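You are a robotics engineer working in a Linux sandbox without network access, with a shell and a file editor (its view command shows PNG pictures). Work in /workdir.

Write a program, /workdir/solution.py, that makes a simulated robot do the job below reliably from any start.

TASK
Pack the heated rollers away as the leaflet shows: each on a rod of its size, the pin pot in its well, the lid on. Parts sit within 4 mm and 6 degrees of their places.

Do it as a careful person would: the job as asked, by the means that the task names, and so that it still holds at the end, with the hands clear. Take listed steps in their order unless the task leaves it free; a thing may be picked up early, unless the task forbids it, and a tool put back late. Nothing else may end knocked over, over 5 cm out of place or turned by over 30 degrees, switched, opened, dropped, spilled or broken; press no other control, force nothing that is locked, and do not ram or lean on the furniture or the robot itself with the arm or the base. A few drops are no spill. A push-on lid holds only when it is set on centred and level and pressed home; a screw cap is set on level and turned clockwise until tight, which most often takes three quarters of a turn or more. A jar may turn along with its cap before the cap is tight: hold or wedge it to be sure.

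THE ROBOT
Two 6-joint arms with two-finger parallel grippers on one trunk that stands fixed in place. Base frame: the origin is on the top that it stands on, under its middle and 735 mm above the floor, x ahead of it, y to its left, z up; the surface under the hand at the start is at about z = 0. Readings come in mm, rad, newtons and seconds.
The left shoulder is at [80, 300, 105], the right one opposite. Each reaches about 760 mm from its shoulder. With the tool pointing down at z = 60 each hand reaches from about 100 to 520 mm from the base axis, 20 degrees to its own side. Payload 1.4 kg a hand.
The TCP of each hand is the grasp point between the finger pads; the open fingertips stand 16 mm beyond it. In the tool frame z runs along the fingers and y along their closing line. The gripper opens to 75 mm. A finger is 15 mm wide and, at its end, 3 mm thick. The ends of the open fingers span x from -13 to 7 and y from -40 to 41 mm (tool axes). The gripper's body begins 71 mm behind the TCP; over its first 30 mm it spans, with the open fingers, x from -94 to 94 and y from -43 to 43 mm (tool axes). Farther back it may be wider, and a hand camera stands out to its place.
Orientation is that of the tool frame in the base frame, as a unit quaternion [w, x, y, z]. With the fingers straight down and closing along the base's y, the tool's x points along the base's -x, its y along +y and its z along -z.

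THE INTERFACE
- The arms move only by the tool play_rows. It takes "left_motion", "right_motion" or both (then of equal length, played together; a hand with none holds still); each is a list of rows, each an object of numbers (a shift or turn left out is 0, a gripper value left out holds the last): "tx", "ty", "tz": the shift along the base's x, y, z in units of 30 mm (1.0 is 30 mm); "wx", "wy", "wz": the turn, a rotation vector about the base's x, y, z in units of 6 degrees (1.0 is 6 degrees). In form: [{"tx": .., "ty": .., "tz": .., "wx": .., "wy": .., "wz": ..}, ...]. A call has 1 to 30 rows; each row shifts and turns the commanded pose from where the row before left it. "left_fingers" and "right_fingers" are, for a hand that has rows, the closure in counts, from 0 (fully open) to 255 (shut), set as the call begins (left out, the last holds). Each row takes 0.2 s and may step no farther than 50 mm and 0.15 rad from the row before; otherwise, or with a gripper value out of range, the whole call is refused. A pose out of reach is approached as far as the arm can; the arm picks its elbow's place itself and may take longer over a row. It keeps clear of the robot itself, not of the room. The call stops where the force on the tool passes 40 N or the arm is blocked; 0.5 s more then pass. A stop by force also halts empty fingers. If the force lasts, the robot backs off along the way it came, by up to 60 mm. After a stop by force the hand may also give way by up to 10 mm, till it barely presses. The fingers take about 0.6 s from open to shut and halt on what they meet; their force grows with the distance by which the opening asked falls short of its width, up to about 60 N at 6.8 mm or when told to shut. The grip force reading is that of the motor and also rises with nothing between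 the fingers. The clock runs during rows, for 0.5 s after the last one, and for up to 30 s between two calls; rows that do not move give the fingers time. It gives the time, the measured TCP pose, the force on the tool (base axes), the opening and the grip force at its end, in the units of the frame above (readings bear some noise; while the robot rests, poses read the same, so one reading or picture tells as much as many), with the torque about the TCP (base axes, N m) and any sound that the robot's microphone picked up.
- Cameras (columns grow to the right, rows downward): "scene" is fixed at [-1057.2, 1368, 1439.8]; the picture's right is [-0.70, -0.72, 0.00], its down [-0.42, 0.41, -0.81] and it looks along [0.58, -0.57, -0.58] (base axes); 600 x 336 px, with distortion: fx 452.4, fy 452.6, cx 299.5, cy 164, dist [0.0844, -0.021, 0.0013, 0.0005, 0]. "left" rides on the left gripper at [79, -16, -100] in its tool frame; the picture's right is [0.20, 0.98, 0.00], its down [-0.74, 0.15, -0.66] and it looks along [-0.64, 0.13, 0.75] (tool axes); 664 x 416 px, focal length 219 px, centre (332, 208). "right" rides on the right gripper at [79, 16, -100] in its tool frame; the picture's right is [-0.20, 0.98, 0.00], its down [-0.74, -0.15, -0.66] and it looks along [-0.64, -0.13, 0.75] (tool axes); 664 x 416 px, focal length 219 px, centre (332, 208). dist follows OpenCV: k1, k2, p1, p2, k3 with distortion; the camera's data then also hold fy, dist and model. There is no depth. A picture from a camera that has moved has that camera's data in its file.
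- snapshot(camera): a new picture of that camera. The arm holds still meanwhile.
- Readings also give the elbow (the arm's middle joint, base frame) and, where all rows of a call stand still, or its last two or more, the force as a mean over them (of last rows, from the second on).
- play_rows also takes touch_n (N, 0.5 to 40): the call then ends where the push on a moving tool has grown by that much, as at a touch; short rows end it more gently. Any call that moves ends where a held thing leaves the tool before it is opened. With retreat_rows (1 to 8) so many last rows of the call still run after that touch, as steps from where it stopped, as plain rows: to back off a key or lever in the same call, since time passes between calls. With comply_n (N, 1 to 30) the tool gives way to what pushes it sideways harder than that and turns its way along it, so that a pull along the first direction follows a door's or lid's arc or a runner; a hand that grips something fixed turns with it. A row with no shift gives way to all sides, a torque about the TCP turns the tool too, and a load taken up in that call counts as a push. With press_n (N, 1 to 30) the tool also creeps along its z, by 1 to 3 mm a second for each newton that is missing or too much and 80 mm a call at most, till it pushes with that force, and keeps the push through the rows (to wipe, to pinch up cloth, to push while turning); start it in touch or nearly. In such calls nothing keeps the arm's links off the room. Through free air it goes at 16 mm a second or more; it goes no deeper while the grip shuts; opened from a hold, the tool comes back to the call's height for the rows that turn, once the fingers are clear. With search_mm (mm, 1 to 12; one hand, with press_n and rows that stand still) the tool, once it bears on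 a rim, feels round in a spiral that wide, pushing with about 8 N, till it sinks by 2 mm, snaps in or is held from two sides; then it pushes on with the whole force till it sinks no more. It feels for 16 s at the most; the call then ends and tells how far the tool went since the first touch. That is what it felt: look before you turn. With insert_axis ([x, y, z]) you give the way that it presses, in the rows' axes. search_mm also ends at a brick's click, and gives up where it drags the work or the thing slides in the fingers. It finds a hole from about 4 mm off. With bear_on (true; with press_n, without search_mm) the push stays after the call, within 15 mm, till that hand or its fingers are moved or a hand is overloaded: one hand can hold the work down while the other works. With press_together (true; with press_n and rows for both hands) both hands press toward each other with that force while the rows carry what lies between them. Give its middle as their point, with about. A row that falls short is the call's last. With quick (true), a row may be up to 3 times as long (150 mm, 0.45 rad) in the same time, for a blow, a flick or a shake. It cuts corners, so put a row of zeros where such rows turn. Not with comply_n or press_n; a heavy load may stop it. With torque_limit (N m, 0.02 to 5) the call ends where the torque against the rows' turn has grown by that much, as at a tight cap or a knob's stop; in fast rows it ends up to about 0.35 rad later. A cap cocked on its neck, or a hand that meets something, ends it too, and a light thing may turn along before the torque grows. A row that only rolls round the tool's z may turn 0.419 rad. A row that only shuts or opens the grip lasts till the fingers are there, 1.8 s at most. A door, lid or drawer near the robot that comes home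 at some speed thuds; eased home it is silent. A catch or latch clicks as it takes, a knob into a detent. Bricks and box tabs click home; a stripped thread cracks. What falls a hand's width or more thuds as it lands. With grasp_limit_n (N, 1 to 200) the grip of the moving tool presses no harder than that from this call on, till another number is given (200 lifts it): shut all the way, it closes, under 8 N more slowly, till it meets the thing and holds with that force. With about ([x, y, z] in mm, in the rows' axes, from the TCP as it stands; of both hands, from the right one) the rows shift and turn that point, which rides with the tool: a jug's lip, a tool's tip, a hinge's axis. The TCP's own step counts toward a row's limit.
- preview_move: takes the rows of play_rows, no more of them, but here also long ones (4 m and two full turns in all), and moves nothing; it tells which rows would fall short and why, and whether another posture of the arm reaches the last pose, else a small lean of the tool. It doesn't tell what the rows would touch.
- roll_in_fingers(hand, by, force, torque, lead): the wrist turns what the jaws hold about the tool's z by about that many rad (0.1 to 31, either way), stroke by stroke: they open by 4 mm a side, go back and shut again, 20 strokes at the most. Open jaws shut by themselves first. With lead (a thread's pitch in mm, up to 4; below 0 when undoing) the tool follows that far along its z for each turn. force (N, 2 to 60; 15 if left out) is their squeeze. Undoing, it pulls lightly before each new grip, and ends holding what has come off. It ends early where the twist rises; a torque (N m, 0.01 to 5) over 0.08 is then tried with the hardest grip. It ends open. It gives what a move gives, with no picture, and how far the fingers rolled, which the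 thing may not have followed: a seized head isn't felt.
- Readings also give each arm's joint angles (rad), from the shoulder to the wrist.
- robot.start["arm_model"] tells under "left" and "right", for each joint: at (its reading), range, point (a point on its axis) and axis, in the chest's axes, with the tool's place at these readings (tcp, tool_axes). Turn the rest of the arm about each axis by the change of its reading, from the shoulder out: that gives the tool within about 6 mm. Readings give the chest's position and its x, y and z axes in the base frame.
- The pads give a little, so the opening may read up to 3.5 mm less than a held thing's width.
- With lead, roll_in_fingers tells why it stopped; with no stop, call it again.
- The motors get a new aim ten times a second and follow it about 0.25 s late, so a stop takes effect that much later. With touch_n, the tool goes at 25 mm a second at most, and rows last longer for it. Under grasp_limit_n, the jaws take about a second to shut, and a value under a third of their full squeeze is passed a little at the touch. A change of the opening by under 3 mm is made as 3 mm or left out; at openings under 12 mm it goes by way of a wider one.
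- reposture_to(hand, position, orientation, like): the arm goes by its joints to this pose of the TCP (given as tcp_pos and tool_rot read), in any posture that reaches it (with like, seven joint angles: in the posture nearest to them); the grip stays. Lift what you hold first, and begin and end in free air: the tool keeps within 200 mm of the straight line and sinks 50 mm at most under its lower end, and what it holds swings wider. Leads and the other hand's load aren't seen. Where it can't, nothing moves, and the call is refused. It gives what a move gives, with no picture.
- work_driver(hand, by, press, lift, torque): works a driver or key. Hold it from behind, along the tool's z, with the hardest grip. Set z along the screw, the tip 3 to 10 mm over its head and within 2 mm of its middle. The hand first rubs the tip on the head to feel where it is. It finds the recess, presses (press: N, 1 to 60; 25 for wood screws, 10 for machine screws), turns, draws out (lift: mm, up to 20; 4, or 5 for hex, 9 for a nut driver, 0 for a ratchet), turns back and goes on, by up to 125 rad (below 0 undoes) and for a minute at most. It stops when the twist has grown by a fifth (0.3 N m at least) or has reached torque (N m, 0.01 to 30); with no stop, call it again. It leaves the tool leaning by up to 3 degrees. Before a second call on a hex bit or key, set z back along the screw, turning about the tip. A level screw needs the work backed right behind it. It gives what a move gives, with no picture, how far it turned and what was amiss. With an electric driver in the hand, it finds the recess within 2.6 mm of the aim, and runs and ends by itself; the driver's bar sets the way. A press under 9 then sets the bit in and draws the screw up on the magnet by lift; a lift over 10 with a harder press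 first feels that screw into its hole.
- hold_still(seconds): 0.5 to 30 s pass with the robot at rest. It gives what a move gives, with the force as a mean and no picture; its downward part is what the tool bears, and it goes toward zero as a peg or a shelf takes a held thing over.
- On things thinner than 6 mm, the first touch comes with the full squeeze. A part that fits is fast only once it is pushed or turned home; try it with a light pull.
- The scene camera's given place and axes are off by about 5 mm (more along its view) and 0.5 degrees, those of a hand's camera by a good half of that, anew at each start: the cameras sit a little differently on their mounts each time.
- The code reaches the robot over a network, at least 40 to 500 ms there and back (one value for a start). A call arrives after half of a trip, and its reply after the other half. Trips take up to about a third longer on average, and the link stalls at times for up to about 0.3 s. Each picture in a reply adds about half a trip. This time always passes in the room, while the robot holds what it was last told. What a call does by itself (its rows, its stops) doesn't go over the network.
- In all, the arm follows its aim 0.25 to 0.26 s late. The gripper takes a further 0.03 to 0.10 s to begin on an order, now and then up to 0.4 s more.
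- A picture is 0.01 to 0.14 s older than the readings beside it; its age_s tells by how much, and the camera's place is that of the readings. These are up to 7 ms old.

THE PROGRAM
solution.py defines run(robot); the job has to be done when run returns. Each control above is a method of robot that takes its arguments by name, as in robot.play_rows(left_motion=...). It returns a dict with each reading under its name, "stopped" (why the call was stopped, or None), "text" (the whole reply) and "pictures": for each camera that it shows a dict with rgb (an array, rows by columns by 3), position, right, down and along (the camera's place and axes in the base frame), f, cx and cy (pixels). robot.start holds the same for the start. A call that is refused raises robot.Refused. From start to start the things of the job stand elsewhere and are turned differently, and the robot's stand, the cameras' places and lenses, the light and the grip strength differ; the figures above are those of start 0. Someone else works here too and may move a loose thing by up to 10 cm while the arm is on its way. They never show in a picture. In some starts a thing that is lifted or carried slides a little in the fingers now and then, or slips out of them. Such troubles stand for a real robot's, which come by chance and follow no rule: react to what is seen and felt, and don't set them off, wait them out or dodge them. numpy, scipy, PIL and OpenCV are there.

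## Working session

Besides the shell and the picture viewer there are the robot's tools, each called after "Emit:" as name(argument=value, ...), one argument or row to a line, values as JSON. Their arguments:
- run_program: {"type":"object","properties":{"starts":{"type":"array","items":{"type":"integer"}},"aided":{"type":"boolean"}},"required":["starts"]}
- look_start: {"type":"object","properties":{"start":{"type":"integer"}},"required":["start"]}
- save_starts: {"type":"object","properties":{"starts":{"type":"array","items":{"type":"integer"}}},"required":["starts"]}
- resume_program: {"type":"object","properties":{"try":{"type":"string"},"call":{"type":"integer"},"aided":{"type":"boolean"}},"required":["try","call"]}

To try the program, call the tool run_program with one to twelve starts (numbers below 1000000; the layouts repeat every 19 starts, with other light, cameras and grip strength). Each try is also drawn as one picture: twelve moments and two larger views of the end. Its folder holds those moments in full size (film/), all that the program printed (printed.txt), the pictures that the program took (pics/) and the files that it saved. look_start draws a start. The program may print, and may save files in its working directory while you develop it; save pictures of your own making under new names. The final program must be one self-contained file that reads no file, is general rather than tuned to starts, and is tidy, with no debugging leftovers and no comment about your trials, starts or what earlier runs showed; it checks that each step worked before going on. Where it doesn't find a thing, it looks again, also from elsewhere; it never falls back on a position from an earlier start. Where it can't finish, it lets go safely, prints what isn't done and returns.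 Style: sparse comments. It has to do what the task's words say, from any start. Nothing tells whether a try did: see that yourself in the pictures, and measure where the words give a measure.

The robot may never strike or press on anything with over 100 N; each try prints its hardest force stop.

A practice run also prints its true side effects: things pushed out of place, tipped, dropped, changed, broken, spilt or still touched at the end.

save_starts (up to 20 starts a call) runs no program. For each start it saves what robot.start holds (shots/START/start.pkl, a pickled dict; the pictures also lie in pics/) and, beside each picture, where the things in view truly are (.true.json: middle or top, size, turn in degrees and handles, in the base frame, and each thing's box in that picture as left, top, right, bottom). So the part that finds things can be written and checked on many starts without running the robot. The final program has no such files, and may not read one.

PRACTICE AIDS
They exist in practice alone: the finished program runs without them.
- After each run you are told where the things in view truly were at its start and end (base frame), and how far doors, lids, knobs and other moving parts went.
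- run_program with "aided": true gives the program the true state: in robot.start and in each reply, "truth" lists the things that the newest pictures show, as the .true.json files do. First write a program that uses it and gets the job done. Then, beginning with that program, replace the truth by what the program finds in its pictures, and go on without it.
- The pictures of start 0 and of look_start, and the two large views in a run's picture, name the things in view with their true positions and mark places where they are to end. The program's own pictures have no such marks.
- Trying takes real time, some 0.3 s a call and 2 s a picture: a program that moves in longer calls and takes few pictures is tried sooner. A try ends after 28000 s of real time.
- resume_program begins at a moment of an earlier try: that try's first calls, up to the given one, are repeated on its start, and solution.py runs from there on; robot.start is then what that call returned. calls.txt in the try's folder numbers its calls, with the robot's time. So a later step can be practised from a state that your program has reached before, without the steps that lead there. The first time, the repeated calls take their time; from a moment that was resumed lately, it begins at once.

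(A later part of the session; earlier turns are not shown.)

View /workdir/v/a.png

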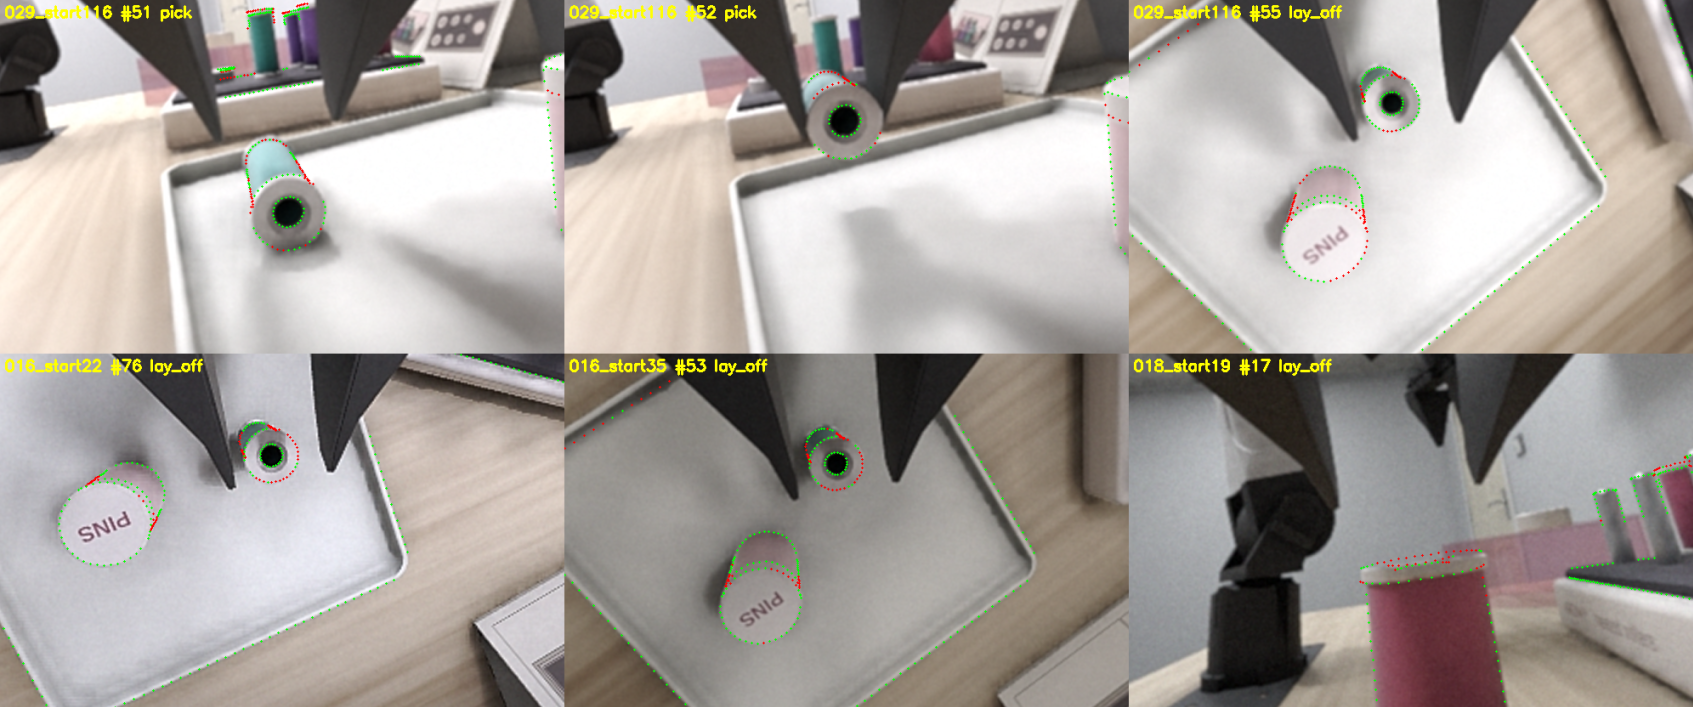

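```bash
cd /workdir && ls && cat build.sh && wc -l kin.py vis.py things.py arm.py chart.py plan.py job.py && grep -n "sure\|margin" things.py job.py chart.py plan.py vis.py | head -80
```

```text
arm.py
ba.py
build.sh
chart.py
chk.py
col.py
dbg.py
e1.py
e2.py
e_.py
exp.py
geo2.py
geo3.py
geo4.py
geo_h.py
geo_l.py
geo_p.py
geo_r.py
job.py
kin.py
kinerr.py
last.py
lay.py
mot0.py
moved.py
multi.py
old
pics
plan.py
rep.py
restore.py
runs
shots
show.py
solution.py
start0
sub.py
t1.py
t_askew.py
t_chart.py
t_d.py
t_feel.py
t_g.py
t_guess.py
t_heater.py
t_lid.py
t_low.py
t_plan.py
t_pot.py
t_potkey.py
t_potseek.py
t_potview.py
t_rand.py
t_seat.py
t_seek.py
things.py
tools.py
v
vis.py
#!/bin/bash
cd /workdir
{ cat kin.py; for f in vis things arm chart plan job; do sed '1,/^#--/d' $f.py | sed '1i\\'; done; [ "$1" = dev ] && cat dbg.py; } > solution.py
python -c "import ast;ast.parse(open('/workdir/solution.py').read())"; wc -l solution.py
  201 kin.py
  288 vis.py
  234 things.py
  195 arm.py
  328 chart.py
  359 plan.py
  368 job.py
 1973 total
things.py:12:    and `screens` hide what lies behind them. A fit has to score `sure`, and `margin` more in a new place.
things.py:16:    sight, sure, margin, least, turns = 650, 0.45, 0.1, 30, 1
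things.py:64:    name, plain, sure = 'tray', True, 0.55
things.py:78:    name, sight, plain, sure = 'leaflet', 1000, True, 0.68
things.py:101:    name, sure, girth = 'lid', 0.4, 16.0
things.py:162:    name, sure, margin = 'pin pot', 0.4, 0.15
job.py:31:        """Make sure that a move ended as planned and that the load is still held."""
chart.py:150:        if fit.score < thing.sure or fit.mass < thing.least:
chart.py:187:        if thing.seats and self.trued(arm) and fit.score > thing.sure + 0.1 and self.propped(thing, fit.T):
chart.py:242:        least = thing.sure + thing.margin + (0 if thing in self.lost or noise == 1 else 0.1)
chart.py:274:        if fit.score < thing.sure + 0.15:
chart.py:285:        """Measure how the held thing sits in the fingers."""
chart.py:289:            if fit.score < thing.sure + 0.2:
chart.py:294:        if fit.score >= thing.sure:
chart.py:304:        if fit.score < thing.sure or not self.adopt(arm, self.view, thing, fit, 1):
vis.py:26:        # The grey gripper gives the colour cast, the rest of the picture the exposure.
```

```bash
cd /workdir && cat things.py chart.py
```

```text
from vis import *
#--

# ---------------------------------------------------------------- the things


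class Thing:
    """A rigid thing. T is its pose, None while its place is unknown.

    Its `colour` shows at the points `inside` and not at those `around`; `rests` are the ways it
    can rest on the table, and `seats` its places in the heater's frame; `solids` are kept clear of,
    and `screens` hide what lies behind them. A fit has to score `sure`, and `margin` more in a new place.
    """
    T, seat, handled = None, None, False
    seats, rests, screens, plain = [], [np.eye(4)], [], False
    sight, sure, margin, least, turns = 650, 0.45, 0.1, 30, 1

    def span(self, grasp):
        """The width between the fingers in a grasp."""
        return self.girth

    def tint(self, view):
        """How well each pixel matches the thing's colour, from 0 to 1."""
        d = (view.hues - np.float32(self.colour[0])) / np.float32(self.colour[1])
        return np.exp(-0.5 * (d * d).sum(-1)) * ~view.blind


class Heater(Thing):
    name, turns = 'heater', 2
    colour = (30, 3, -8), (11, 4.5, 7.5)
    PLATE, LEDGE, ROD_TOP, WELL_TOP, WELL = 42.3, 36.0, 96.0, 56.2, (81.0, 0.0)
    RODS = {'large': (-82.0, 7.85), 'medium': (-25.0, 6.35), 'small': (27.0, 4.85)}
    inside, around = frame(107, 56, [PLATE]), frame(123, 72, [PLATE])

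    def __init__(self, parts):
        self.parts = parts
        self.rods = [(x, y, r) for x, r in self.RODS.values() for y in (31.0, -31.0)]
        self.posts = [drum([x, y, 69], r - 0.6, 25) for x, y, r in self.rods]
        self.screens = self.posts + [box([0, 0, 18], [124, 73, 18]), drum([*self.WELL, 49], 24, 6.5)]
        self.solids = [drum([x, y, 69], r, 27) for x, y, r in self.rods]
        self.solids += [box([0, 0, 21], [125, 74, 21]), drum([*self.WELL, 49], 25, 7)]

    def outline(self, eye):
        o = Outline()
        o.box((114.6, 63.7), self.LEDGE, self.PLATE, DARK, eye)
        for x, y, r in self.rods:
            o.flanks(x, y, 70, 92, r - 0.3, ANY, eye)
            o.circle(np.array([x, y, 94.7]), r + 0.2, ANY, n=16)
        well = np.array([*self.WELL, self.WELL_TOP])
        o.circle(well, 24.75, BRIGHT, n=48)
        o.circle(well - 1.3 * UP, 20.3, BRIGHT, sign=-1, n=48)
        seated = {part: placed(part.seat, part.screens)[0] for part in self.parts if part.seat is not None}
        tables = [o.table(eye, self.posts + list(seated.values()))]
        for part in seated:
            rows = part.outline(eye - part.seat[:3, 3])
            rows = rows[rows[:, 2] > 17]
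            rows[:, :3] += part.seat[:3, 3]
            rows[:, -1] *= 0.4
            tables.append(rows[~hidden(eye, rows[:, :3], [s for other, s in seated.items() if other is not part])])
        return np.vstack(tables)


class Tray(Thing):
    name, plain, sure = 'tray', True, 0.55
    colour = (64, 0.3, -3), (18, 2, 4.5)
    FLOOR, HALF = 4.0, (122.5, 122.5)
    inside, around = frame(110, 110, [10]), frame(135, 135, [10])
    solids = [box([0, 0, 2], [*HALF, 2])] + [box([119.5 * s, 0, 8], [5.5, 125, 8]) for s in (1, -1)]
    solids += [box([0, 119.5 * s, 8], [125, 5.5, 8]) for s in (1, -1)]

    def outline(self, eye):
        o = Outline()
        o.box(self.HALF, 14.5, 14.5, (0.4, 0, -1, 0), eye, step=6, inset=12)
        return o.table(eye)


class Leaflet(Thing):
    name, sight, plain, sure = 'leaflet', 1000, True, 0.68
    SHEET = pose(rot([math.radians(60), 0, 0]), [0, -22.5, 128])
    inside, around = apply(SHEET, frame(185, 125, [0])), apply(SHEET, frame(240, 178, [0]))
    screens = placed(SHEET, [box([0, 0, -4], [206, 144, 2])])
    solids = placed(SHEET, [box([0, 0, -20], [212, 150, 22])]) + [box([0, 0, 4], [212, 100, 4])]

    def tint(self, view):
        """How densely each part of the picture is printed."""
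        light = view.smooth[..., 0]
        ink = cv2.morphologyEx(light, cv2.MORPH_BLACKHAT, np.ones((9, 9))) > 10
        return (cv2.GaussianBlur(np.float32(ink & ~view.blind), (0, 0), 6) * 6).clip(0, 1) * ~view.blind

    def outline(self, eye):
        o = Outline()
        for s in (1, -1):
            for a, b, side, key in (([210, -148], [210, 148], [1, 0], BRIGHT),
                                    ([-205, 148.5], [205, 148.5], [0, 1], BRIGHT if s > 0 else (0.6, 0, -0.8, 0))):
                a, b, side = (s * np.array([*v, 0.0]) for v in (a, b, side))
                o.line(apply(self.SHEET, a), apply(self.SHEET, b), self.SHEET[:3, :3] @ side, key, 8)
        return o.table(eye)


class Lid(Thing):
    name, sure, girth = 'lid', 0.4, 16.0
    colour = (59, 8, -1), (18, 2.8, 6)
    HALF, TOP, HANDLE = (118.7, 67.5), 81.7, (34.3, 7.4, 105.0)
    inside, around = frame(113, 62, [4, 80]), frame(131, 80, [-6, 92])
    seats = [pose(rot(UP * a), UP * Heater.LEDGE) for a in (0, math.pi)]
    screens = [box([0, 0, 94], [35, 7.5, 12])]
    solids = screens + [box([0, 0, TOP / 2], [*HALF, TOP / 2])]
    skin = np.vstack([frame(*HALF, [0, 40, TOP], 15), grid([-119, 119], [-68, 68], [0, TOP])])

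    def outline(self, eye):
        o = Outline()
        o.box(self.HALF, 0, self.TOP, (-0.2, 1.2, -0.8, 0), eye)
        o.box(self.HANDLE[:2], self.TOP + 2.7, self.HANDLE[2], (0.7, -1, 0, 0), eye, step=2, inset=2.5)
        return o.table(eye)


class Part(Thing):
    """A round part, with its origin in its middle and z along its axis."""
    sight, least = 560, 18

    def __init__(self, radius, half):
        self.radius, self.half, self.girth = radius, half, 2 * radius
        self.rests = [pose(None, UP * half), pose(rot([math.pi / 2, 0, 0]), UP * radius)]
        self.solids, self.skin = [drum([0, 0, 0], radius, half)], rings(radius, np.linspace(-half, half, 5), 12)
        self.screens = [drum([0, 0, 0], radius + 0.5, half + 0.5)]
        self.around = np.vstack([rings(radius + 7, [-18, 0, 18]), rings(radius * 0.7, [-half - 9, half + 9])])

    def span(self, grasp):
        return 2 * self.half if abs(grasp[2, 1]) > 0.7 else self.girth


class Roller(Part):
    SIZES = {'large': (19.0, (0, 0.95, -0.15), ((42, 31, -3), (30, 8, 9))),
             'medium': (16.0, (0, 0.6, -0.8), ((34, 24, -32), (30, 8, 9))),
             'small': (13.0, (0, -0.95, -0.2), ((40, -20, -8), (30, 7, 10)))}
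    SEATS = {size: [pose(None, [x, y, 75.3]) for y in (31, -31)] for size, (x, _) in Heater.RODS.items()}

    def __init__(self, size):
        radius, self.key, self.colour = self.SIZES[size]
        super().__init__(radius, 31.0)
        self.name, self.bore, self.seats = size + ' roller', Heater.RODS[size][1] + 0.6, self.SEATS[size]
        self.inside = rings(radius - 3, [-22, -8, 8, 22])
        self.own = [drum([0, 0, 0], radius - 1.7, 28)] + [drum([0, 0, z], radius - 0.6, 1) for z in (-29.5, 29.5)]

    def outline(self, eye):
        o, bores, R = Outline(), Outline(), self.radius
        o.flanks(0, 0, -25, 25, R - 1.3, self.key + (0,), eye, 2.5)
        for axis in (UP, -UP):
            above = eye @ axis
            o.circle(axis * 27.7, R if above > 28 else R - 1.3, (-0.5,) + self.key[1:] + (0,), eye, 1, side=axis, n=40)
            if above > 36:
                o.circle(axis * 31, R - 0.3, ANY, eye, -1, n=40)
                bores.circle(axis * 29, self.bore, DARK, eye, -1)
                steep = above - 31 > math.hypot(*eye[:2])
                bores.circle(axis * (29 if steep else 31), self.bore + (0 if steep else 2), DARK, eye, 1)
            elif above > -50:
                o.circle(axis * 31, R - 0.3, ANY, eye, 1, side=axis, n=40)
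        return np.vstack([o.table(eye, self.own)] + bores.rows)


class Pot(Part):
    name, sure, margin = 'pin pot', 0.4, 0.15
    colour = (61, 7.3, -3), (22, 2.6, 6)
    inside, seats = rings(17, [-22, -11, 0, 11]), [pose(None, [*Heater.WELL, 70.6])]

    def __init__(self):
        super().__init__(20.5, 27.0)
        self.rests.append(self.rests[0] @ FLIP)

    def outline(self, eye):
        o, pink, cap = Outline(), (0, 2.5, -0.55, 0), (0, 0, 0, 1.3)
        o.flanks(0, 0, -23, 15, 20.2, pink, eye, 2.5)
        o.flanks(0, 0, 19, 26, 20.5, cap, eye, 2.5)
        o.circle(UP * 18.7, 20.5, pink, eye, 1, side=UP, n=40)
        if eye[2] < -30:
            o.circle(UP * -27, 19.8, pink, eye, -1, n=40)
        else:
            o.circle(UP * -27, 19.8, pink, eye, 1, side=-UP, n=40)
        o.circle(UP * 26.2, 20.4, cap, eye, 1, side=UP, n=40)
        if eye[2] > 33:
            o.circle(UP * 27, 20.15, cap, eye, -1, n=40)
        return o.table(eye)


def contrast(view, thing, poses, tint):
    """For each pose, how much better the thing's colour shows inside its outline than around it."""
    means = []
    for points in (thing.inside, thing.around):
        P = points @ poses[:, :3, :3].transpose(0, 2, 1) + poses[:, None, :3, 3]
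        uv = view.pixels(P)
        u, v = np.moveaxis(np.round(uv).astype(int), -1, 0)
        value = tint[v.clip(0, tint.shape[0] - 1), u.clip(0, tint.shape[1] - 1)]
        seen = view.shows(uv) & np.isfinite(value)
        means.append(((np.where(seen, value, 0)).sum(1) / (seen.sum(1) + 1e-9), seen.mean(1)))
    (inside, share), (around, _) = means
    return (inside - around) * np.sqrt(share)


def guesses(view, thing, tint, floor, askew=False):
    """The resting poses that best explain where the thing's colour shows; askew, those of a lid propped up."""
    rng = np.random.default_rng(0)
    size = np.ptp(thing.inside, axis=0).max()
    uv = np.argwhere(tint > 0.55)[:, ::-1]
    found = []
    for rest in thing.rests:
        xy = view.on_plane(uv, apply(rest, thing.inside)[:, 2].mean() + 50 * askew)[:, :2]
        xy = xy[(np.linalg.norm(xy - view.eye[:2], axis=1) < thing.sight) & (xy[:, 0] > 40)]
        if len(xy) < 25:
            continue

        def poses(x):
            T = np.tile(np.eye(4), (len(x), 1, 1))
            T[:, :3, :3] = Rotation.from_euler('ZYX', x[:, 2:5]).as_matrix()
            T[:, :2, 3] = x[:, :2]
            T[:, 2, 3] = floor(x[:, :2]) + np.abs(T[:, 2, :2]) @ Lid.HALF + x[:, 5].clip(0, 106)
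            return T @ rest

        n, loose = 6000 if size > 100 else 1500, np.array([1, 1, 1, askew, askew, askew])
        x = rng.normal([0, 0, 0, 0, 0, 10], [size / 6, size / 6, 9, 0.3, 0.4, 45], (n, 6)) * loose
        x[:, :2] += rng.choice(xy, n)
        for scale in (1.0, 0.8, 0.6, 0.4, 0.3) if askew else (1.0, 0.4):
            best = x[np.argsort(-contrast(view, thing, poses(x), tint))[:n // 30]]
            x = np.repeat(best, 12, 0)
            x = x + rng.normal(0, [size / 16, size / 16, 0.15, 0.1, 0.15, 10], x.shape) * scale * loose
            x = np.vstack([best, x])
        T = poses(x)
        value, picked = contrast(view, thing, T, tint), []
        for i in np.argsort(-value):
            if value[i] < 0.15 or len(picked) == 3:
                break
            if all(np.linalg.norm(x[i, :2] - x[j, :2]) > size / (8 if askew else 2) for j in picked):
                picked.append(i)
        found += [(value[i], T[i]) for i in picked]
    return sorted(found, key=lambda guess: -guess[0])
from arm import *
#--

# ---------------------------------------------------------------- keeping track


def level(T):
    """The pose that has the same place and heading as T, standing level on the table."""
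    return pose(rot(UP * math.atan2(T[1, 0] - T[0, 1], T[0, 0] + T[1, 1])), T[:3, 3] * [1, 1, 0])


def steered(T, axis, about=None):
    """T turned the least way that brings its z axis along `axis`."""
    z = T[:3, 2]
    turn = unit(cross(z, axis)) * math.atan2(np.linalg.norm(cross(z, axis)), z @ axis)
    return twisted(T, np.concatenate([np.zeros(3), turn]), T[:3, 3] if about is None else about)


def pinched(T):
    """A pose in the tool frame, centred and squared as the pads leave it."""
    across = 2 if abs(T[1, 2]) > 0.7 else 1
    y, z = (np.copysign([0, 1, 0], T[1, k]) if k == across else unit(T[:3, k] * [1, 0, 1]) for k in (1, 2))
    return pose(np.column_stack([cross(y, z), y, z]), T[:3, 3] * [1, 0, 1])


def top_end(T):
    """The end of a round part's axis that points up."""
    return T[:3, 2] * (1 if T[2, 2] >= 0 else -1)


def sighted(view, T, shift, turn):
    """The spread of a pose guessed from one picture: widest along the line of sight."""
    cov, ray = spread(shift, turn), T[:3, 3] - view.eye
    cov[:3, :3] += np.outer(ray, ray) * 0.06 ** 2
    return cov


class Chart:
    """Where the things are and how far the arms are from their readings, in one Kalman filter."""

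    def __init__(self, arms):
        self.arms = arms
        self.parts = [Roller(size) for size in Roller.SIZES for _ in range(2)] + [Pot()]
        self.heater, self.tray, self.leaflet, self.lid = Heater(self.parts), Tray(), Leaflet(), Lid()
        self.things = [self.heater] + self.parts + [self.lid, self.tray, self.leaflet]
        self.slot, self.lost, self.fits = {}, set(self.things), {}
        for k, arm in enumerate(arms):
            self.slot[arm] = np.arange(12) + 12 * k
        for k, thing in enumerate(self.things):
            self.slot[thing] = np.arange(6) + 12 * len(arms) + 6 * k
        own = np.concatenate([Arm.OFFSET, Arm.PLAY]) ** 2
        self.P = np.diag(np.concatenate([own] * len(arms) + [np.ones(6 * len(self.things))]))

    def known(self):
        return [thing for thing in self.things if thing.T is not None]

    def loose(self):
        held = [arm.load for arm in self.arms]
        return [thing for thing in self.things if thing.seat is None and thing not in held]

    def free_seats(self, thing):
        return [seat for seat in thing.seats if not any(other.seat is seat for other in self.things)]

    def seat_at(self, thing, T):
        """The free seat that a thing with this pose is on, or None."""
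        for seat in self.free_seats(thing) if self.heater not in self.lost else []:
            local = inv(self.heater.T @ seat) @ T
            upright = abs(local[2, 2]) if isinstance(thing, Roller) else local[2, 2]
            aligned = min(upright, local[0, 0]) if thing is self.lid else upright
            if np.linalg.norm(local[:3, 3]) < 4 and aligned > math.cos(0.09):
                return seat
        return None

    def floor(self, xy):
        """Height of what a part would rest on."""
        z = np.zeros(np.shape(xy)[:-1])
        for thing, half, top in ((self.tray, Tray.HALF, Tray.FLOOR), (self.heater, (115, 64), Heater.PLATE)):
            if thing.T is not None:
                local = (xy - thing.T[:2, 3]) @ thing.T[:2, :2]
                z = np.where((np.abs(local) < half).all(-1), top, z)
        return z

    def resting(self, thing, T):
        """The nearest pose in which a thing rests properly."""
        if not isinstance(thing, Part):
            return level(T)
        z = T[:3, 2]
        standing = abs(z[2]) > 0.7
        T = steered(T, UP * np.sign(z[2]) if standing else unit(z * [1, 1, 0]))
        T[2, 3] = self.floor(T[:2, 3]) + (thing.half if standing else thing.radius)
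        return T

    def drop(self, arm):
        """Count an arm's load as lost, somewhere below the hand; a lid may have caught on the heater."""
        thing, arm.load = arm.load, None
        thing.T = self.resting(thing, arm.tool @ arm.held)
        if thing is self.lid:
            thing.T[2, 3] = 2 * self.floor(apply(thing.T, thing.skin)[:, :2]).max()
        self.lost.add(thing)

    def propped(self, thing, T):
        """Whether a thing in this pose would be borne by another one."""
        P, solids = apply(T, thing.skin), self.solids(self.others(thing))
        return bool(solids) and P[:, 2].min() > -5 and Room(solids).distance(P).min() < 6

    def put(self, thing, T, shift, turn, rise=0.5, tilt=0.4):
        """Start a thing's estimate afresh, with these spreads."""
        slot = self.slot[thing]
        thing.T = T
        self.P[slot, :] = self.P[:, slot] = 0
        rise, tilt = (0.01, 0.01) if thing.plain else (rise, tilt)
        self.P[np.ix_(slot, slot)] = spread([shift, shift, rise], [tilt, tilt, turn])
        self.lost.discard(thing)
        self.follow_suit()

    def follow_suit(self):
        for arm in self.arms:
            if arm.load:
                arm.load.T = arm.tool @ arm.held
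        for thing in self.things:
            if thing.seat is not None:
                thing.T = self.heater.T @ thing.seat

    def doubt(self, arm, thing, noise):
        """How the filter's state bears on where a thing shows in an arm's picture, and the spread of that."""
        H = np.zeros((6, len(self.P)))
        H[:, self.slot[arm]], H[:, self.slot[thing]] = -arm.slopes(thing.T[:3, 3]), np.eye(6)
        return H, H @ self.P @ H.T + spread(0.3 * noise, 0.15 * noise)

    def others(self, thing):
        """The other things whose places are known; what sits on the heater counts as part of it."""
        return [other for other in self.known() if other is not thing and other not in self.lost
                and (other.seat is None or thing is not self.heater and self.heater not in self.lost)]

    @staticmethod
    def solids(things):
        return [solid for thing in things for solid in placed(thing.T, thing.solids)]

    def screens(self, thing):
        return [solid for other in self.others(thing) for solid in placed(other.T, other.screens)]

    def in_view(self, thing):
        """The share of a thing's outline that the last picture should show."""
        return Traced(self.view, thing.outline, thing.T, self.screens(thing)).share

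    def absorb(self, arm, view, thing, start, noise):
        """Fit a thing from a good first guess and update the filter with it, if it fits as expected."""
        H, C = self.doubt(arm, thing, noise)
        fit = refine(view, thing.outline, start, thing.T, C, self.screens(thing), blur=1.3)
        if fit.score < thing.sure or fit.mass < thing.least:
            return False
        x = twist_between(thing.T, fit.T, thing.T[:3, 3])
        if x @ np.linalg.solve(C, x) > 40:
            return False
        K = self.P @ H.T @ np.linalg.inv(C)
        gained, change = K @ (C - np.linalg.inv(np.linalg.inv(C) + fit.info)) @ K.T, K @ x
        if thing.plain:
            rest = np.delete(np.arange(len(change)), self.slot[thing])
            gained[np.ix_(rest, rest)] = change[rest] = 0
        self.P -= (gained + gained.T) / 2
        for other in self.arms:
            other.error += change[self.slot[other]]
        for other in self.known():
            other.T = twisted(other.T, change[self.slot[other]], other.T[:3, 3])
        self.follow_suit()
        view.place(arm.tool, arm.mount)
        self.fits[thing] = fit
        self.lost.discard(thing)
        return True

    def adopt(self, arm, view, thing, fit, noise):
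        """Take a thing to be where a fit found it: on a seat, at rest on the table, or propped up."""
        thing.seat = self.seat_at(thing, fit.T)
        if thing.seat is not None:
            self.fits[thing] = fit
            self.lost.discard(thing)
            self.follow_suit()
            return True
        before = thing.T, self.P.copy(), set(self.lost)
        rest = self.resting(thing, fit.T)
        self.put(thing, rest, 40, 30, 3 if self.tray.T is None else 0.5)
        if self.absorb(arm, view, thing, fit.T, noise) and self.fits[thing].score > 0.88 * fit.score:
            if thing is self.tray:
                for part in set(self.parts) & set(self.loose()) - self.lost:
                    self.put(part, self.resting(part, part.T), 4, 4)
            return True
        if thing.seats and self.trued(arm) and fit.score > thing.sure + 0.1 and self.propped(thing, fit.T):
            self.put(thing, fit.T, 40, 30, 15, 25)
            if self.absorb(arm, view, thing, fit.T, noise):
                return True
        thing.T, self.P, self.lost = before
        self.fits.pop(thing, None)
        self.follow_suit()
        return False

    def tint(self, view, thing):
        """Where a thing's colour shows; the other known things are left out."""
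        tint = thing.tint(view)
        for other in self.others(thing):
            behind = (other is self.tray and thing is not self.leaflet
                      or other is self.heater and isinstance(thing, Part))
            if not behind and (other is not self.lid or thing is not self.heater):
                for solid in placed(other.T, other.screens if other is self.leaflet else other.solids):
                    tint[view.covered(solid)] = np.nan
        return tint

    def trued(self, arm):
        """Whether the tilt of the arm's camera is known well."""
        J = arm.slopes(np.zeros(3))[3:5]
        return np.trace(J @ self.P[np.ix_(self.slot[arm], self.slot[arm])] @ J.T) < math.radians(1.5) ** 2

    def possible(self, thing, T):
        """A thing is on the table in front of the robot, and not where another one is."""
        if T[0, 3] < 20 or thing.plain and T[2, 2] < 0.995:
            return False
        others = [other for other in self.others(thing) if other is not self.tray]
        if thing is self.tray:
            on_it = [p for p in others if isinstance(p, Part) and np.abs(apply(inv(T), p.T[:3, 3])[:2]).max() < 115]
            return len(on_it) > 1 if thing.T is None else gap(T, thing.T)[0] < 150
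        if thing is self.leaflet and unit(T[:3, 3]) @ T[:3, 1] < 0.7:
            return False
        return not others or Room(self.solids(others)).distance(apply(T, thing.inside)).min() > -7

    def askew(self, view, tint):
        """The best fit of a lid that has come to lean on something."""
        lid, best = self.lid, NO_FIT
        for _, T in guesses(view, lid, tint ** 0.4, lambda xy: 0.0, askew=True):
            fit = NO_FIT
            for _ in range(4):
                cov = sighted(view, T, 10, [7, 7, 6])
                other = hunt(view, lid.outline, T, cov, self.screens(lid), tries=6000, modes=3)
                if other.score <= fit.score:
                    break
                fit, T = other, other.T
            if fit.score > best.score and fit.traced.share > 0.45 and self.possible(lid, T) and self.propped(lid, T):
                best = fit
        return best

    def seek(self, arm, view, thing, noise):
        """Search a whole picture for a thing; a glimpse in passing has to be clear to move it."""
        tint, screens, best = self.tint(view, thing), self.screens(thing), NO_FIT
        least = thing.sure + thing.margin + (0 if thing in self.lost or noise == 1 else 0.1)
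        if thing.plain and not self.trued(arm):
            return False
        floor = self.floor if isinstance(thing, Part) else lambda xy: 0.0
        for _, T in guesses(view, thing, tint, floor)[:4]:
            size = np.ptp(thing.around, axis=0).max()
            cov = sighted(view, T, 0.04 * size, [3, 3, 8 if isinstance(thing, Part) else 6])
            for k in range(thing.turns):
                prior = T @ pose(rot(UP * math.pi * k))
                fit = hunt(view, thing.outline, prior, cov, screens, tries=1500, modes=3)
                if (fit.score > max(best.score, least) and fit.traced.share > 0.45
                        and contrast(view, thing, fit.T[None], tint)[0] > 0.15 and self.possible(thing, fit.T)):
                    best = fit
        if thing is self.lid and thing.handled:
            fit = self.askew(view, tint)
            best = fit if fit.score > max(best.score + 0.03, least) else best
        if thing.T is not None and self.heater not in self.lost:
            for seat in self.free_seats(thing):
                fit = hunt(view, thing.outline, self.heater.T @ seat, spread([3, 3, 12], [4, 4, 3]), screens)
                if fit.score > max(best.score - 0.05, least) and fit.traced.share > 0.45:
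                    best = fit
        return best.T is not None and self.adopt(arm, view, thing, best, noise)

    def track(self, arm, view, thing, noise, wanted):
        """Find a known thing where it was, or near there, or anywhere in the picture."""
        screens, share = self.screens(thing), self.in_view(thing)
        if not wanted and (share < 0.45 or np.linalg.norm(thing.T[:3, 3] - view.eye) > thing.sight):
            return
        slot = np.ix_(self.slot[thing], self.slot[thing])
        self.P[slot] += spread([0.7, 0.7, 0], [0, 0, 0.3]) * (1 if wanted else 0.1)
        _, C = self.doubt(arm, thing, noise)
        fit = hunt(view, thing.outline, thing.T, C, screens, tries=500, modes=2)
        if fit.score < thing.sure + 0.15:
            wide = hunt(view, thing.outline, thing.T, C + spread([9, 9, 0], [0, 0, 5]), screens)
            if wide.score > fit.score + 0.1 and wide.mass > thing.least and self.adopt(arm, view, thing, wide, noise):
                return
        if fit.T is not None and self.absorb(arm, view, thing, fit.T, noise):
            return
        if (wanted or share > 0.7) and not self.seek(arm, view, thing, noise):
            if wanted or contrast(view, thing, thing.T[None], self.tint(view, thing))[0] < 0.06:
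                self.lost.add(thing)

    def feel(self, arm, view):
        """Measure how the held thing sits in the fingers."""
        thing, screens = arm.load, self.screens(arm.load)
        prior, axes, fit = view.tool @ pinched(arm.held), np.kron(np.eye(2), view.tool[:3, :3]), NO_FIT
        for slide, turn, tries in ((0, [1.3, 4, 1.3], 1000), (8, [2, 25, 2], 6000)):
            if fit.score < thing.sure + 0.2:
                cov = axes @ spread([2.5, 0.8, 2.5], turn, np.zeros(3), arm.held[:3, 3]) @ axes.T
                cov[:3, :3] += slide ** 2 * np.outer(prior[:3, 2], prior[:3, 2])
                other = hunt(view, thing.outline, prior, cov, screens, tries)
                fit = other if other.score > fit.score + 0.15 and other.mass > thing.least + slide else fit
        if fit.score >= thing.sure:
            arm.held, self.fits[thing] = inv(view.tool) @ fit.T, fit
            self.follow_suit()

    def seated(self, arm, thing):
        """Check in the last picture that a thing is on its seat; if not, it counts as loose again."""
        thing.seat = None
        home, fit = (hunt(self.view, thing.outline, thing.T, cov, self.screens(thing))
                     for cov in (spread(0.7, 0.7), spread([2, 2, 7], [3, 3, 2])))
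        fit = home if home.score > fit.score - 0.05 else fit
        if fit.score < thing.sure or not self.adopt(arm, self.view, thing, fit, 1):
            self.lost.add(thing)
        return thing.seat is not None

    def look(self, arm, *wanted):
        """Take a picture and bring everything in it up to date; True if it shows all that is wanted."""
        view = arm.view()
        keep = math.exp(-np.abs(arm.q - arm.last_look).max() / 0.5) * 0.97
        arm.last_look, play = arm.q, self.slot[arm][6:]
        self.P[play, :] *= keep
        self.P[:, play] *= keep
        self.P[play, play] += (1 - keep * keep) * Arm.PLAY ** 2
        arm.error[6:] *= keep
        view.place(arm.tool, arm.mount)
        self.view, self.fits = view, {}
        self.follow_suit()
        if arm.load:
            self.feel(arm, view)
        for thing in sorted(self.loose(), key=lambda thing: thing in wanted):
            noise = 1 if thing in wanted else 10 if thing.plain else 4
            if thing in self.lost:
                self.seek(arm, view, thing, noise)
            else:
                self.track(arm, view, thing, noise, thing in wanted)
        return all(thing in self.fits for thing in wanted)
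```

```bash
cd /workdir && cat plan.py
```

```text
from chart import *
#--

# ---------------------------------------------------------------- planning

SAFE_HEIGHT = 116.0
FIXTURES = [box([0, 0, -500], [3000, 3000, 500]), drum([15, 0, 500], 48, 500),
            drum([60, 300, 70], 62, 70), drum([60, -300, 70], 62, 70)]


def hand_spheres(widths, camera):
    """Spheres (x, y, z, radius) in the tool frame that fill the gripper, at these openings, and its camera."""
    finger = []
    for z in (14.5, 7, 0, -8, -17, -26, -35, -44, -53, -62):
        r, back = np.interp(z, [-52, -17, 0], [11, 3.5, 1.5]), np.interp(z, [-71, -8, 16], [-99, -31, -12])
        finger += [[x, r, z, r] for x in np.linspace(back + 1.3 * r, 8 - r, 3)] + [[back + 1, 2, z, 1]] * (z < -10)
    spheres = [(np.array(finger) + [0, width / 2, 0, 0]) * [1, s, 1, 1] for s in (1, -1) for width in widths]
    palm = grid(np.linspace(-83, -3, 6), np.linspace(-37, 37, 5), [-77, -100], [14])
    stalk = [[*(camera + s * np.array([-75, 0, -40])), 22 - 12 * s] for s in (0, 0.3, 0.6)]
    return np.vstack(spheres + [palm, stalk, [[-44, 0, -135, 48], [-44, 0, -175, 48]]])


def lid_way(arm, T, grasp, rises):
    """Tool poses that hold the lid this high over a pose, its far side tipped up as the reach needs; the least tip."""
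    axis = T[:3, 0] * (1 if (T[:3, 3] - arm.chain.base) @ T[:3, 1] > 0 else -1)
    tip, tips, poses = 0.0, [], []
    for rise in rises:
        while True:
            tipped = twisted(T, np.concatenate([UP * Lid.HALF[1] * math.sin(tip), axis * tip]), T[:3, 3])
            tool = shifted(tipped @ grasp, UP * rise)
            if tip > 0.65 or arm.solve(tool, 0.065) is not None:
                break
            tip += 0.025
        tips.append(tip)
        poses.append(tool)
    return poses, tips[0]


class Body:
    """An arm with given openings and a load, as spheres."""

    def __init__(self, arm, widths, load=None, grasp=None):
        self.arm, self.chain = arm, arm.chain
        self.hand = hand_spheres(widths, arm.mount[:3, 3])
        if load:
            self.hand = np.vstack([self.hand, np.insert(apply(inv(grasp), load.skin), 3, 1.0, axis=1)])
        elbow, pitch, yaw = self.chain.point[2:5]
        motor = unit(yaw - apply(self.chain.home, self.chain.wrist))
        self.forearm = elbow + np.outer(np.linspace(0, 1, 5), pitch - elbow)
        self.wrist = np.array([yaw + 12 * motor, yaw + 38 * motor, (pitch + yaw) / 2 + 38 * motor])
        self.radii = np.concatenate([self.hand[:, 3], np.full(8, 47.0)])

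    @classmethod
    def of(cls, arm):
        """The arm with the opening and the load that it has now."""
        return cls(arm, [arm.width], arm.load, arm.grasp if arm.load else None)

    def points(self, q):
        frames = self.chain.frames(q)
        return np.vstack([apply(frames[-1] @ self.chain.home, self.hand[:, :3]),
                          apply(frames[2], self.forearm), apply(frames[3], self.wrist)])

    def clearance(self, q, room):
        """Distance from the room's solids, and height above the table."""
        P = self.points(q)
        return (room.distance(P) - self.radii).min(), (P[:, 2] - self.radii).min()

    def cost(self, poses, room):
        """How awkward it is to take these poses."""
        path = []
        for T in poses:
            path.append(self.arm.solve(T, 0.06))
            if path[-1] is None:
                return math.inf
        clear = math.inf
        for q in path:
            clear = min(clear, self.clearance(q, room)[0])
            if clear < -0.5:
                return math.inf
        slack = min(self.chain.slack(q - self.arm.bias) for q in path)
        return 0.15 / slack + 12 / (clear + 2) + 0.3 * path[0][5] ** 2

    def raised(self, q, rng):
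        """A random posture above the given one, or None."""
        T, kind = self.chain.forward(q), rng.integers(3)
        outward = (T[:3, 3] - self.chain.base) * [1, 1, 0]
        if kind == 0:
            q = q + rng.uniform([0, -0.5, -0.5, -0.3, 0, 0], [0, 0.05, 0.2, 0.4, 0, 0])
            return q if self.chain.slack(q - self.arm.bias) > 0.06 else None
        if kind == 1:
            shift = UP * (max(130 - T[2, 3], 0) + rng.uniform(0, 110)) + unit(outward) * rng.uniform(-60, 20)
            turn = cross(unit(outward), UP) * rng.uniform(-0.2, 0.5)
            return self.arm.solve(twisted(T, np.concatenate([shift, turn]), T[:3, 3]), 0.06)
        bearing = math.degrees(math.atan2(outward[1], outward[0])) * self.arm.sign
        stance = rng.uniform([bearing - 20, 180, 170, 5], [bearing + 20, 400, 270, 45])
        return self.arm.solve(self.arm.stance(*stance), 0.06)

    def lowered(self, q, rng):
        """A random posture near the given one that holds the lid just over the table or the rollers, or None."""
        tool = self.chain.forward(q)
        T = twisted(level(tool @ self.arm.held), rng.normal(0, [30, 30, 0, 0, 0, 0.2]), tool[:3, 3])
        return self.arm.solve(lid_way(self.arm, T, self.arm.grasp, [rng.choice([32, 128])])[0][0], 0.06)

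    def route(self, goal, room):
        """Postures that lead to a goal clear of the room: well above it if possible, but low with the lid."""
        start, rng = self.arm.joints, np.random.default_rng(0)
        places = np.array([self.chain.forward(q)[:2, 3] for q in (start, goal)])
        ends = np.array([self.clearance(q, room) for q in (start, goal)]) - [1.5, 3]

        def fits(q, wanted, slopes):
            away = np.maximum(np.linalg.norm(places - self.chain.forward(q)[:2, 3], axis=1) - 20, 0)
            return (self.clearance(q, room) >= np.minimum(wanted, (ends + np.outer(away, slopes)).min(0))).all()

        def free(a, b, *limits):
            n = max(2, int(np.abs(b - a).max() / 0.03))
            shares = sorted((np.arange(n) + 0.5) / n, key=lambda s: abs(s - 0.5))
            return all(fits(a + (b - a) * s, *limits) for s in shares)

        ways = [(self.raised, [18, SAFE_HEIGHT], [0.3, 0.8]), (self.raised, [15, 0], [0.2, 0]),
                (self.raised, [5, 0], [0, 0])]
        if isinstance(self.arm.load, Lid):
            ways.insert(0, (self.lowered, [18, 0], [0.15, 0]))
        for vary, *limits in ways:
            samples = (vary(start + (goal - start) * s, rng) for s in rng.uniform(-0.4, 1.4, 150).clip(0, 1))
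            nodes = np.array([start, goal, *islice((q for q in samples if q is not None and fits(q, *limits)), 70)])
            length = (np.abs(nodes[:, None] - nodes) * [2, 2, 2, 1, 1, 0.5]).max(-1) + 0.1
            if isinstance(self.arm.load, Lid):
                height = np.array([(self.chain.forward(q) @ self.arm.held)[2, 3] for q in nodes])
                length *= (height[:, None] + height) ** 2
            checked = set()
            while (way := shortest(length)) is not None:
                for i, j in zip(way, way[1:]):
                    if (i, j) not in checked and not free(nodes[i], nodes[j], *limits):
                        length[i, j] = length[j, i] = np.inf
                        break
                    checked.add((i, j))
                else:
                    return nodes[way[1:]]
        raise Setback(f'no free way for the {self.arm.side} arm')


def shortest(length):
    """The nodes on the shortest way from node 0 to node 1, or None."""
    _, after = dijkstra(length, indices=1, return_predecessors=True)
    way = [0]
    while way[-1] > 1 or len(way) == 1:
        way.append(after[way[-1]])
    return way if way[-1] == 1 else None


Move = namedtuple('Move', 'cost arm T seat', defaults=(None, None, None))
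NO_MOVE = Move(math.inf)
SPINS = [pose(rot(UP * a)) for a in np.arange(24) * math.pi / 12]


def above(T, rises):
    return [shifted(T, UP * rise) for rise in rises]


def cheapest(moves):
    return min(moves, key=lambda move: move.cost, default=NO_MOVE)


class Planner:
    """Chooses grasps and places. A grasp is the tool's pose in the frame of the thing held."""
    UPRIGHT_LEANS, LYING_LEANS, ODD_LEANS = (22, 12, 30, 37), (62, 57, -47), (0, -20, 50, 70, 90, -70, -90, None)
    RISES, LID_RISES = (0, 20, 45), (0, 10, 25, 40, 58, 76)

    def __init__(self, chart):
        self.chart, self.rng, self.whim = chart, np.random.default_rng(0), 0.0

    def varied(self, move):
        """After setbacks the costs are shaken up, so that the same way is not tried over and over."""
        return move._replace(cost=move.cost + self.whim * self.rng.random())

    def room(self, arm, *but, now=False):
        """What an arm has to keep clear of, with the other one as it is now or at rest."""
        chart = self.chart
        solids = FIXTURES + chart.solids(thing for thing in chart.known() if thing not in (*but, arm.load))
        for other in chart.arms:
            if other is not arm:
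                frames = other.chain.frames(other.joints if now else other.chain.solve(other.stance(*Arm.REST)))
                solids += placed(frames[-1] @ other.chain.home, [box([0, 0, -115], [97, 50, 130])])
                solids += [drum(apply(T, point), 55, 55) for T, point in zip(frames[1:4], other.chain.point[1:4])]
        return Room(solids)

    def clearance(self, arm, T, *but):
        """The room that an arm would have at a tool pose."""
        q = arm.solve(T, 0)
        return -math.inf if q is None else Body.of(arm).clearance(q, self.room(arm, *but))[0]

    @staticmethod
    def grasp(part, lean):
        """A grasp near a part's top end, far enough back to clear the table; with no lean, one by both ends."""
        if lean is None:
            return pose(np.array([[0, 0, -1], [-1, 0, 0], [0, 1, 0]]), [24 - part.radius, 0, 0])
        back = (24 - part.radius) / math.sin(math.radians(abs(lean))) if abs(lean) > 45 else 0
        along = part.half - 13 if abs(lean) < 80 else 0
        return tool_pose(UP * along, 0, math.radians(lean)) @ pose(None, -UP * back)

    @staticmethod
    def opening(thing, grasp):
        return min(thing.span(grasp) + (15 if isinstance(thing, Part) else 28), 75)

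    @staticmethod
    def entry(part, seat):
        """How far above its seat a part is clear of the rods and rollers."""
        return SAFE_HEIGHT - 4 - (seat[2, 3] - part.half)

    @staticmethod
    def turned(T):
        """The poses of a round part that look alike; a lying one's first has its x axis up."""
        if abs(T[2, 2]) < 0.9:
            y = unit(cross(T[:3, 2], UP))
            T = pose(np.column_stack([cross(y, T[:3, 2]), y, T[:3, 2]]), T[:3, 3])
        return [T @ spin for spin in SPINS]

    @staticmethod
    def blinded(arm, tool, T, room):
        """Whether something stands between the camera and a part on the way down to a grasp."""
        sight = np.linspace(apply(tool, arm.mount[:3, 3]) + UP * 35, T[:3, 3], 16)[:-2]
        return room.distance(sight).min() < 3

    def pick(self, arm, part, T, lean, room):
        grasp = self.grasp(part, lean)
        body, moves = Body(arm, [self.opening(part, grasp), part.span(grasp)]), []
        ends = [T] if isinstance(part, Pot) and lean not in self.ODD_LEANS else [T, T @ FLIP]
        for tool in (like @ grasp for end in ends for like in self.turned(end)):
            if tool[2, 2] < -0.65 and abs(tool[2, 1]) < 0.55:
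                cost = body.cost(above(tool, self.RISES), room) + 3 * tool[2, 1] ** 2
                moves.append(self.varied(Move(cost + 20 * self.blinded(arm, tool, T, room), arm, tool)))
        return cheapest(moves)

    def place(self, arm, part, grasp, T, rises, room, screens=()):
        body, moves = Body(arm, [part.span(grasp) + 10, part.span(grasp)]), []
        for tool in (like @ grasp for like in self.turned(T)):
            if tool[2, 2] < -0.2 and abs(tool[2, 1]) < 0.2:
                unseen = hidden(apply(tool, arm.mount[:3, 3]), apply(T, part.skin), screens).mean()
                moves.append(self.varied(Move(body.cost(above(tool, rises), room) + 4 * unseen, arm, tool)))
        return cheapest(moves)

    def insertion(self, arm, part, grasp, room):
        chart, tilt, moves = self.chart, math.degrees(math.acos(-grasp[2, 2])), []
        # The pot goes in below the tops of the rollers, which may hide it from the camera.
        screens = chart.solids(other for other in chart.parts if other.seat is not None and isinstance(part, Pot))
        for seat in chart.free_seats(part) if tilt < 44 else []:
            top = self.entry(part, seat)
            move = self.place(arm, part, grasp, chart.heater.T @ seat, (0, top, top / 2), room, screens)
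            off_best = (math.copysign(tilt, -grasp[2, 0]) - 22) / 12
            # A grasp turns out a little off its plan, so there should be reach to spare.
            tight = move.cost < math.inf and arm.solve(shifted(move.T, UP * (top + 25)), 0.06) is None
            moves.append(move._replace(seat=seat, cost=move.cost + off_best ** 2 + tight))
        return cheapest(moves)

    def spots(self, part, size):
        """Places on the table or the tray that are free this far around, the handiest first."""
        chart = self.chart
        xy = grid(np.arange(140, 441, 25), np.arange(-375, 376, 25))
        floor = chart.floor(xy)
        solids = FIXTURES[1:]
        for thing in chart.known():
            if thing is not part:
                solids += placed(thing.T, thing.solids[thing is chart.tray:])
        free = Room(solids).distance(np.column_stack([xy, floor + 8])) - size
        detour = sum(np.linalg.norm(xy - thing.T[:2, 3], axis=1) for thing in (part, chart.heater))
        cost = detour / 250 + 40 / np.maximum(free, 1)
        usable = (free > 18) & (floor < Heater.PLATE)
        return [(cost[i], np.append(xy[i], floor[i])) for i in np.argsort(cost) if usable[i]]

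    def standing(self, arm, part, grasp, rooms, memo):
        """The best spot to stand a part on, so that it can be taken from there to its seat."""
        if not memo:
            ways = [(self.insertion(a, part, self.grasp(part, lean), rooms[a]).cost, a, lean)
                    for a in self.chart.arms for lean in self.UPRIGHT_LEANS]
            memo['ways'] = sorted((way for way in ways if way[0] < math.inf), key=lambda way: way[0])[:3]
            memo['spots'] = self.spots(part, part.radius) if memo['ways'] else []
        moves = []
        for k, (cost, spot) in enumerate(memo['spots']):
            T = pose(None, spot + UP * part.half)
            down = self.place(arm, part, grasp, T, self.RISES, rooms[arm])
            if down.cost < math.inf:
                if k not in memo:
                    memo[k] = min(c + self.pick(a, part, T, lean, rooms[a]).cost for c, a, lean in memo['ways'])
                if memo[k] < math.inf:
                    moves.append(down._replace(cost=down.cost + memo[k] + cost))
            if len(moves) == 12:
                break
        return cheapest(moves)

    def lying(self, arm, part, grasp, rooms):
        """The best way to lay a part down, so that it can be taken by its end and stood up."""
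        moves = []
        for cost, spot in self.spots(part, part.half + 15)[:40]:
            for spin in SPINS[::2]:
                T = shifted(spin @ part.rests[1], spot + UP * 4)
                down = self.place(arm, part, grasp, T, self.RISES, rooms[arm])
                if down.cost < math.inf:
                    again = min(self.pick(a, part, T, self.LYING_LEANS[0], rooms[a]).cost for a in self.chart.arms)
                    moves += [down._replace(cost=down.cost + again + cost + 10)] if again < math.inf else []
            if len(moves) > 12:
                break
        return cheapest(moves)

    def onward(self, arm, part, grasp, rooms, memo, lay):
        """Where an arm best takes a part: onto a seat, or to a spot for a better grasp."""
        move = self.insertion(arm, part, grasp, rooms[arm])
        if move.cost > 4 + self.whim:
            move = cheapest([move, self.standing(arm, part, grasp, rooms, memo)])
        return self.lying(arm, part, grasp, rooms) if lay and move.cost == math.inf else move

    def fetch(self, part):
        """The best way to pick a part up; odd grasps only where the usual ones lead nowhere."""
        arms, memo, best = self.chart.arms, {}, NO_MOVE
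        rooms = {arm: self.room(arm, part) for arm in arms}
        for leans in (self.UPRIGHT_LEANS + self.LYING_LEANS, self.ODD_LEANS):
            picks = [self.pick(arm, part, part.T, lean, rooms[arm]) for arm in arms for lean in leans]
            for move in sorted(picks, key=lambda move: move.cost):
                if move.cost + 0.5 < best.cost:
                    grasp = self.by_top(part, inv(part.T) @ move.T)
                    lay = leans is self.ODD_LEANS and best.cost == math.inf
                    then = self.onward(move.arm, part, grasp, rooms, memo, lay)
                    best = cheapest([best, move._replace(cost=move.cost + then.cost + 3 * (grasp[2, 0] > 0.1))])
            if best.cost < math.inf:
                break
        return best

    @staticmethod
    def by_top(part, grasp):
        """A grasp with the end that is held as a roller's top, turned to close along y."""
        if grasp[2, 3] < 0 and isinstance(part, Roller):
            grasp = FLIP @ grasp
        return pose(rot(UP * math.atan2(grasp[0, 1], grasp[1, 1]))) @ grasp

    def deliver(self, arm):
        rooms = {a: self.room(a, arm.load) for a in self.chart.arms}
        return self.onward(arm, arm.load, self.by_top(arm.load, arm.grasp), rooms, {}, True)

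    def lid_place(self, arm, grasp, room):
        body, moves = Body(arm, [30]), []
        for seat in Lid.seats:
            poses, tip = lid_way(arm, self.chart.heater.T @ seat, grasp, self.LID_RISES)
            if tip < 0.2:
                cost = body.cost(poses, room) + 60 * tip + gap(poses[0], poses[-1])[1]
                moves.append(Move(cost, arm, poses[-1], seat))
        return cheapest(moves)

    def lid_fetch(self):
        lid, moves = self.chart.lid, []
        for arm in self.chart.arms:
            body, room = Body(arm, [self.opening(lid, None)]), self.room(arm, lid)
            for lean in range(-30, 41, 5):
                grasp = tool_pose(UP * (Lid.TOP + 21.5), 0, math.radians(lean))
                then = self.lid_place(arm, grasp, room).cost + ((lean - 10) / 15) ** 2
                for T in (lid.T @ spin for spin in SPINS[::12]):
                    poses, tip = lid_way(arm, T, grasp, (0, 30, 60))
                    poses[0] = pose(poses[0][:3, :3], apply(T, grasp[:3, 3]))
                    if tip < 0.2 + math.acos(min(T[2, 2], 1)):
                        moves.append(self.varied(Move(body.cost(poses, room) + 40 * tip + then, arm, poses[0])))
        return cheapest(moves)
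```

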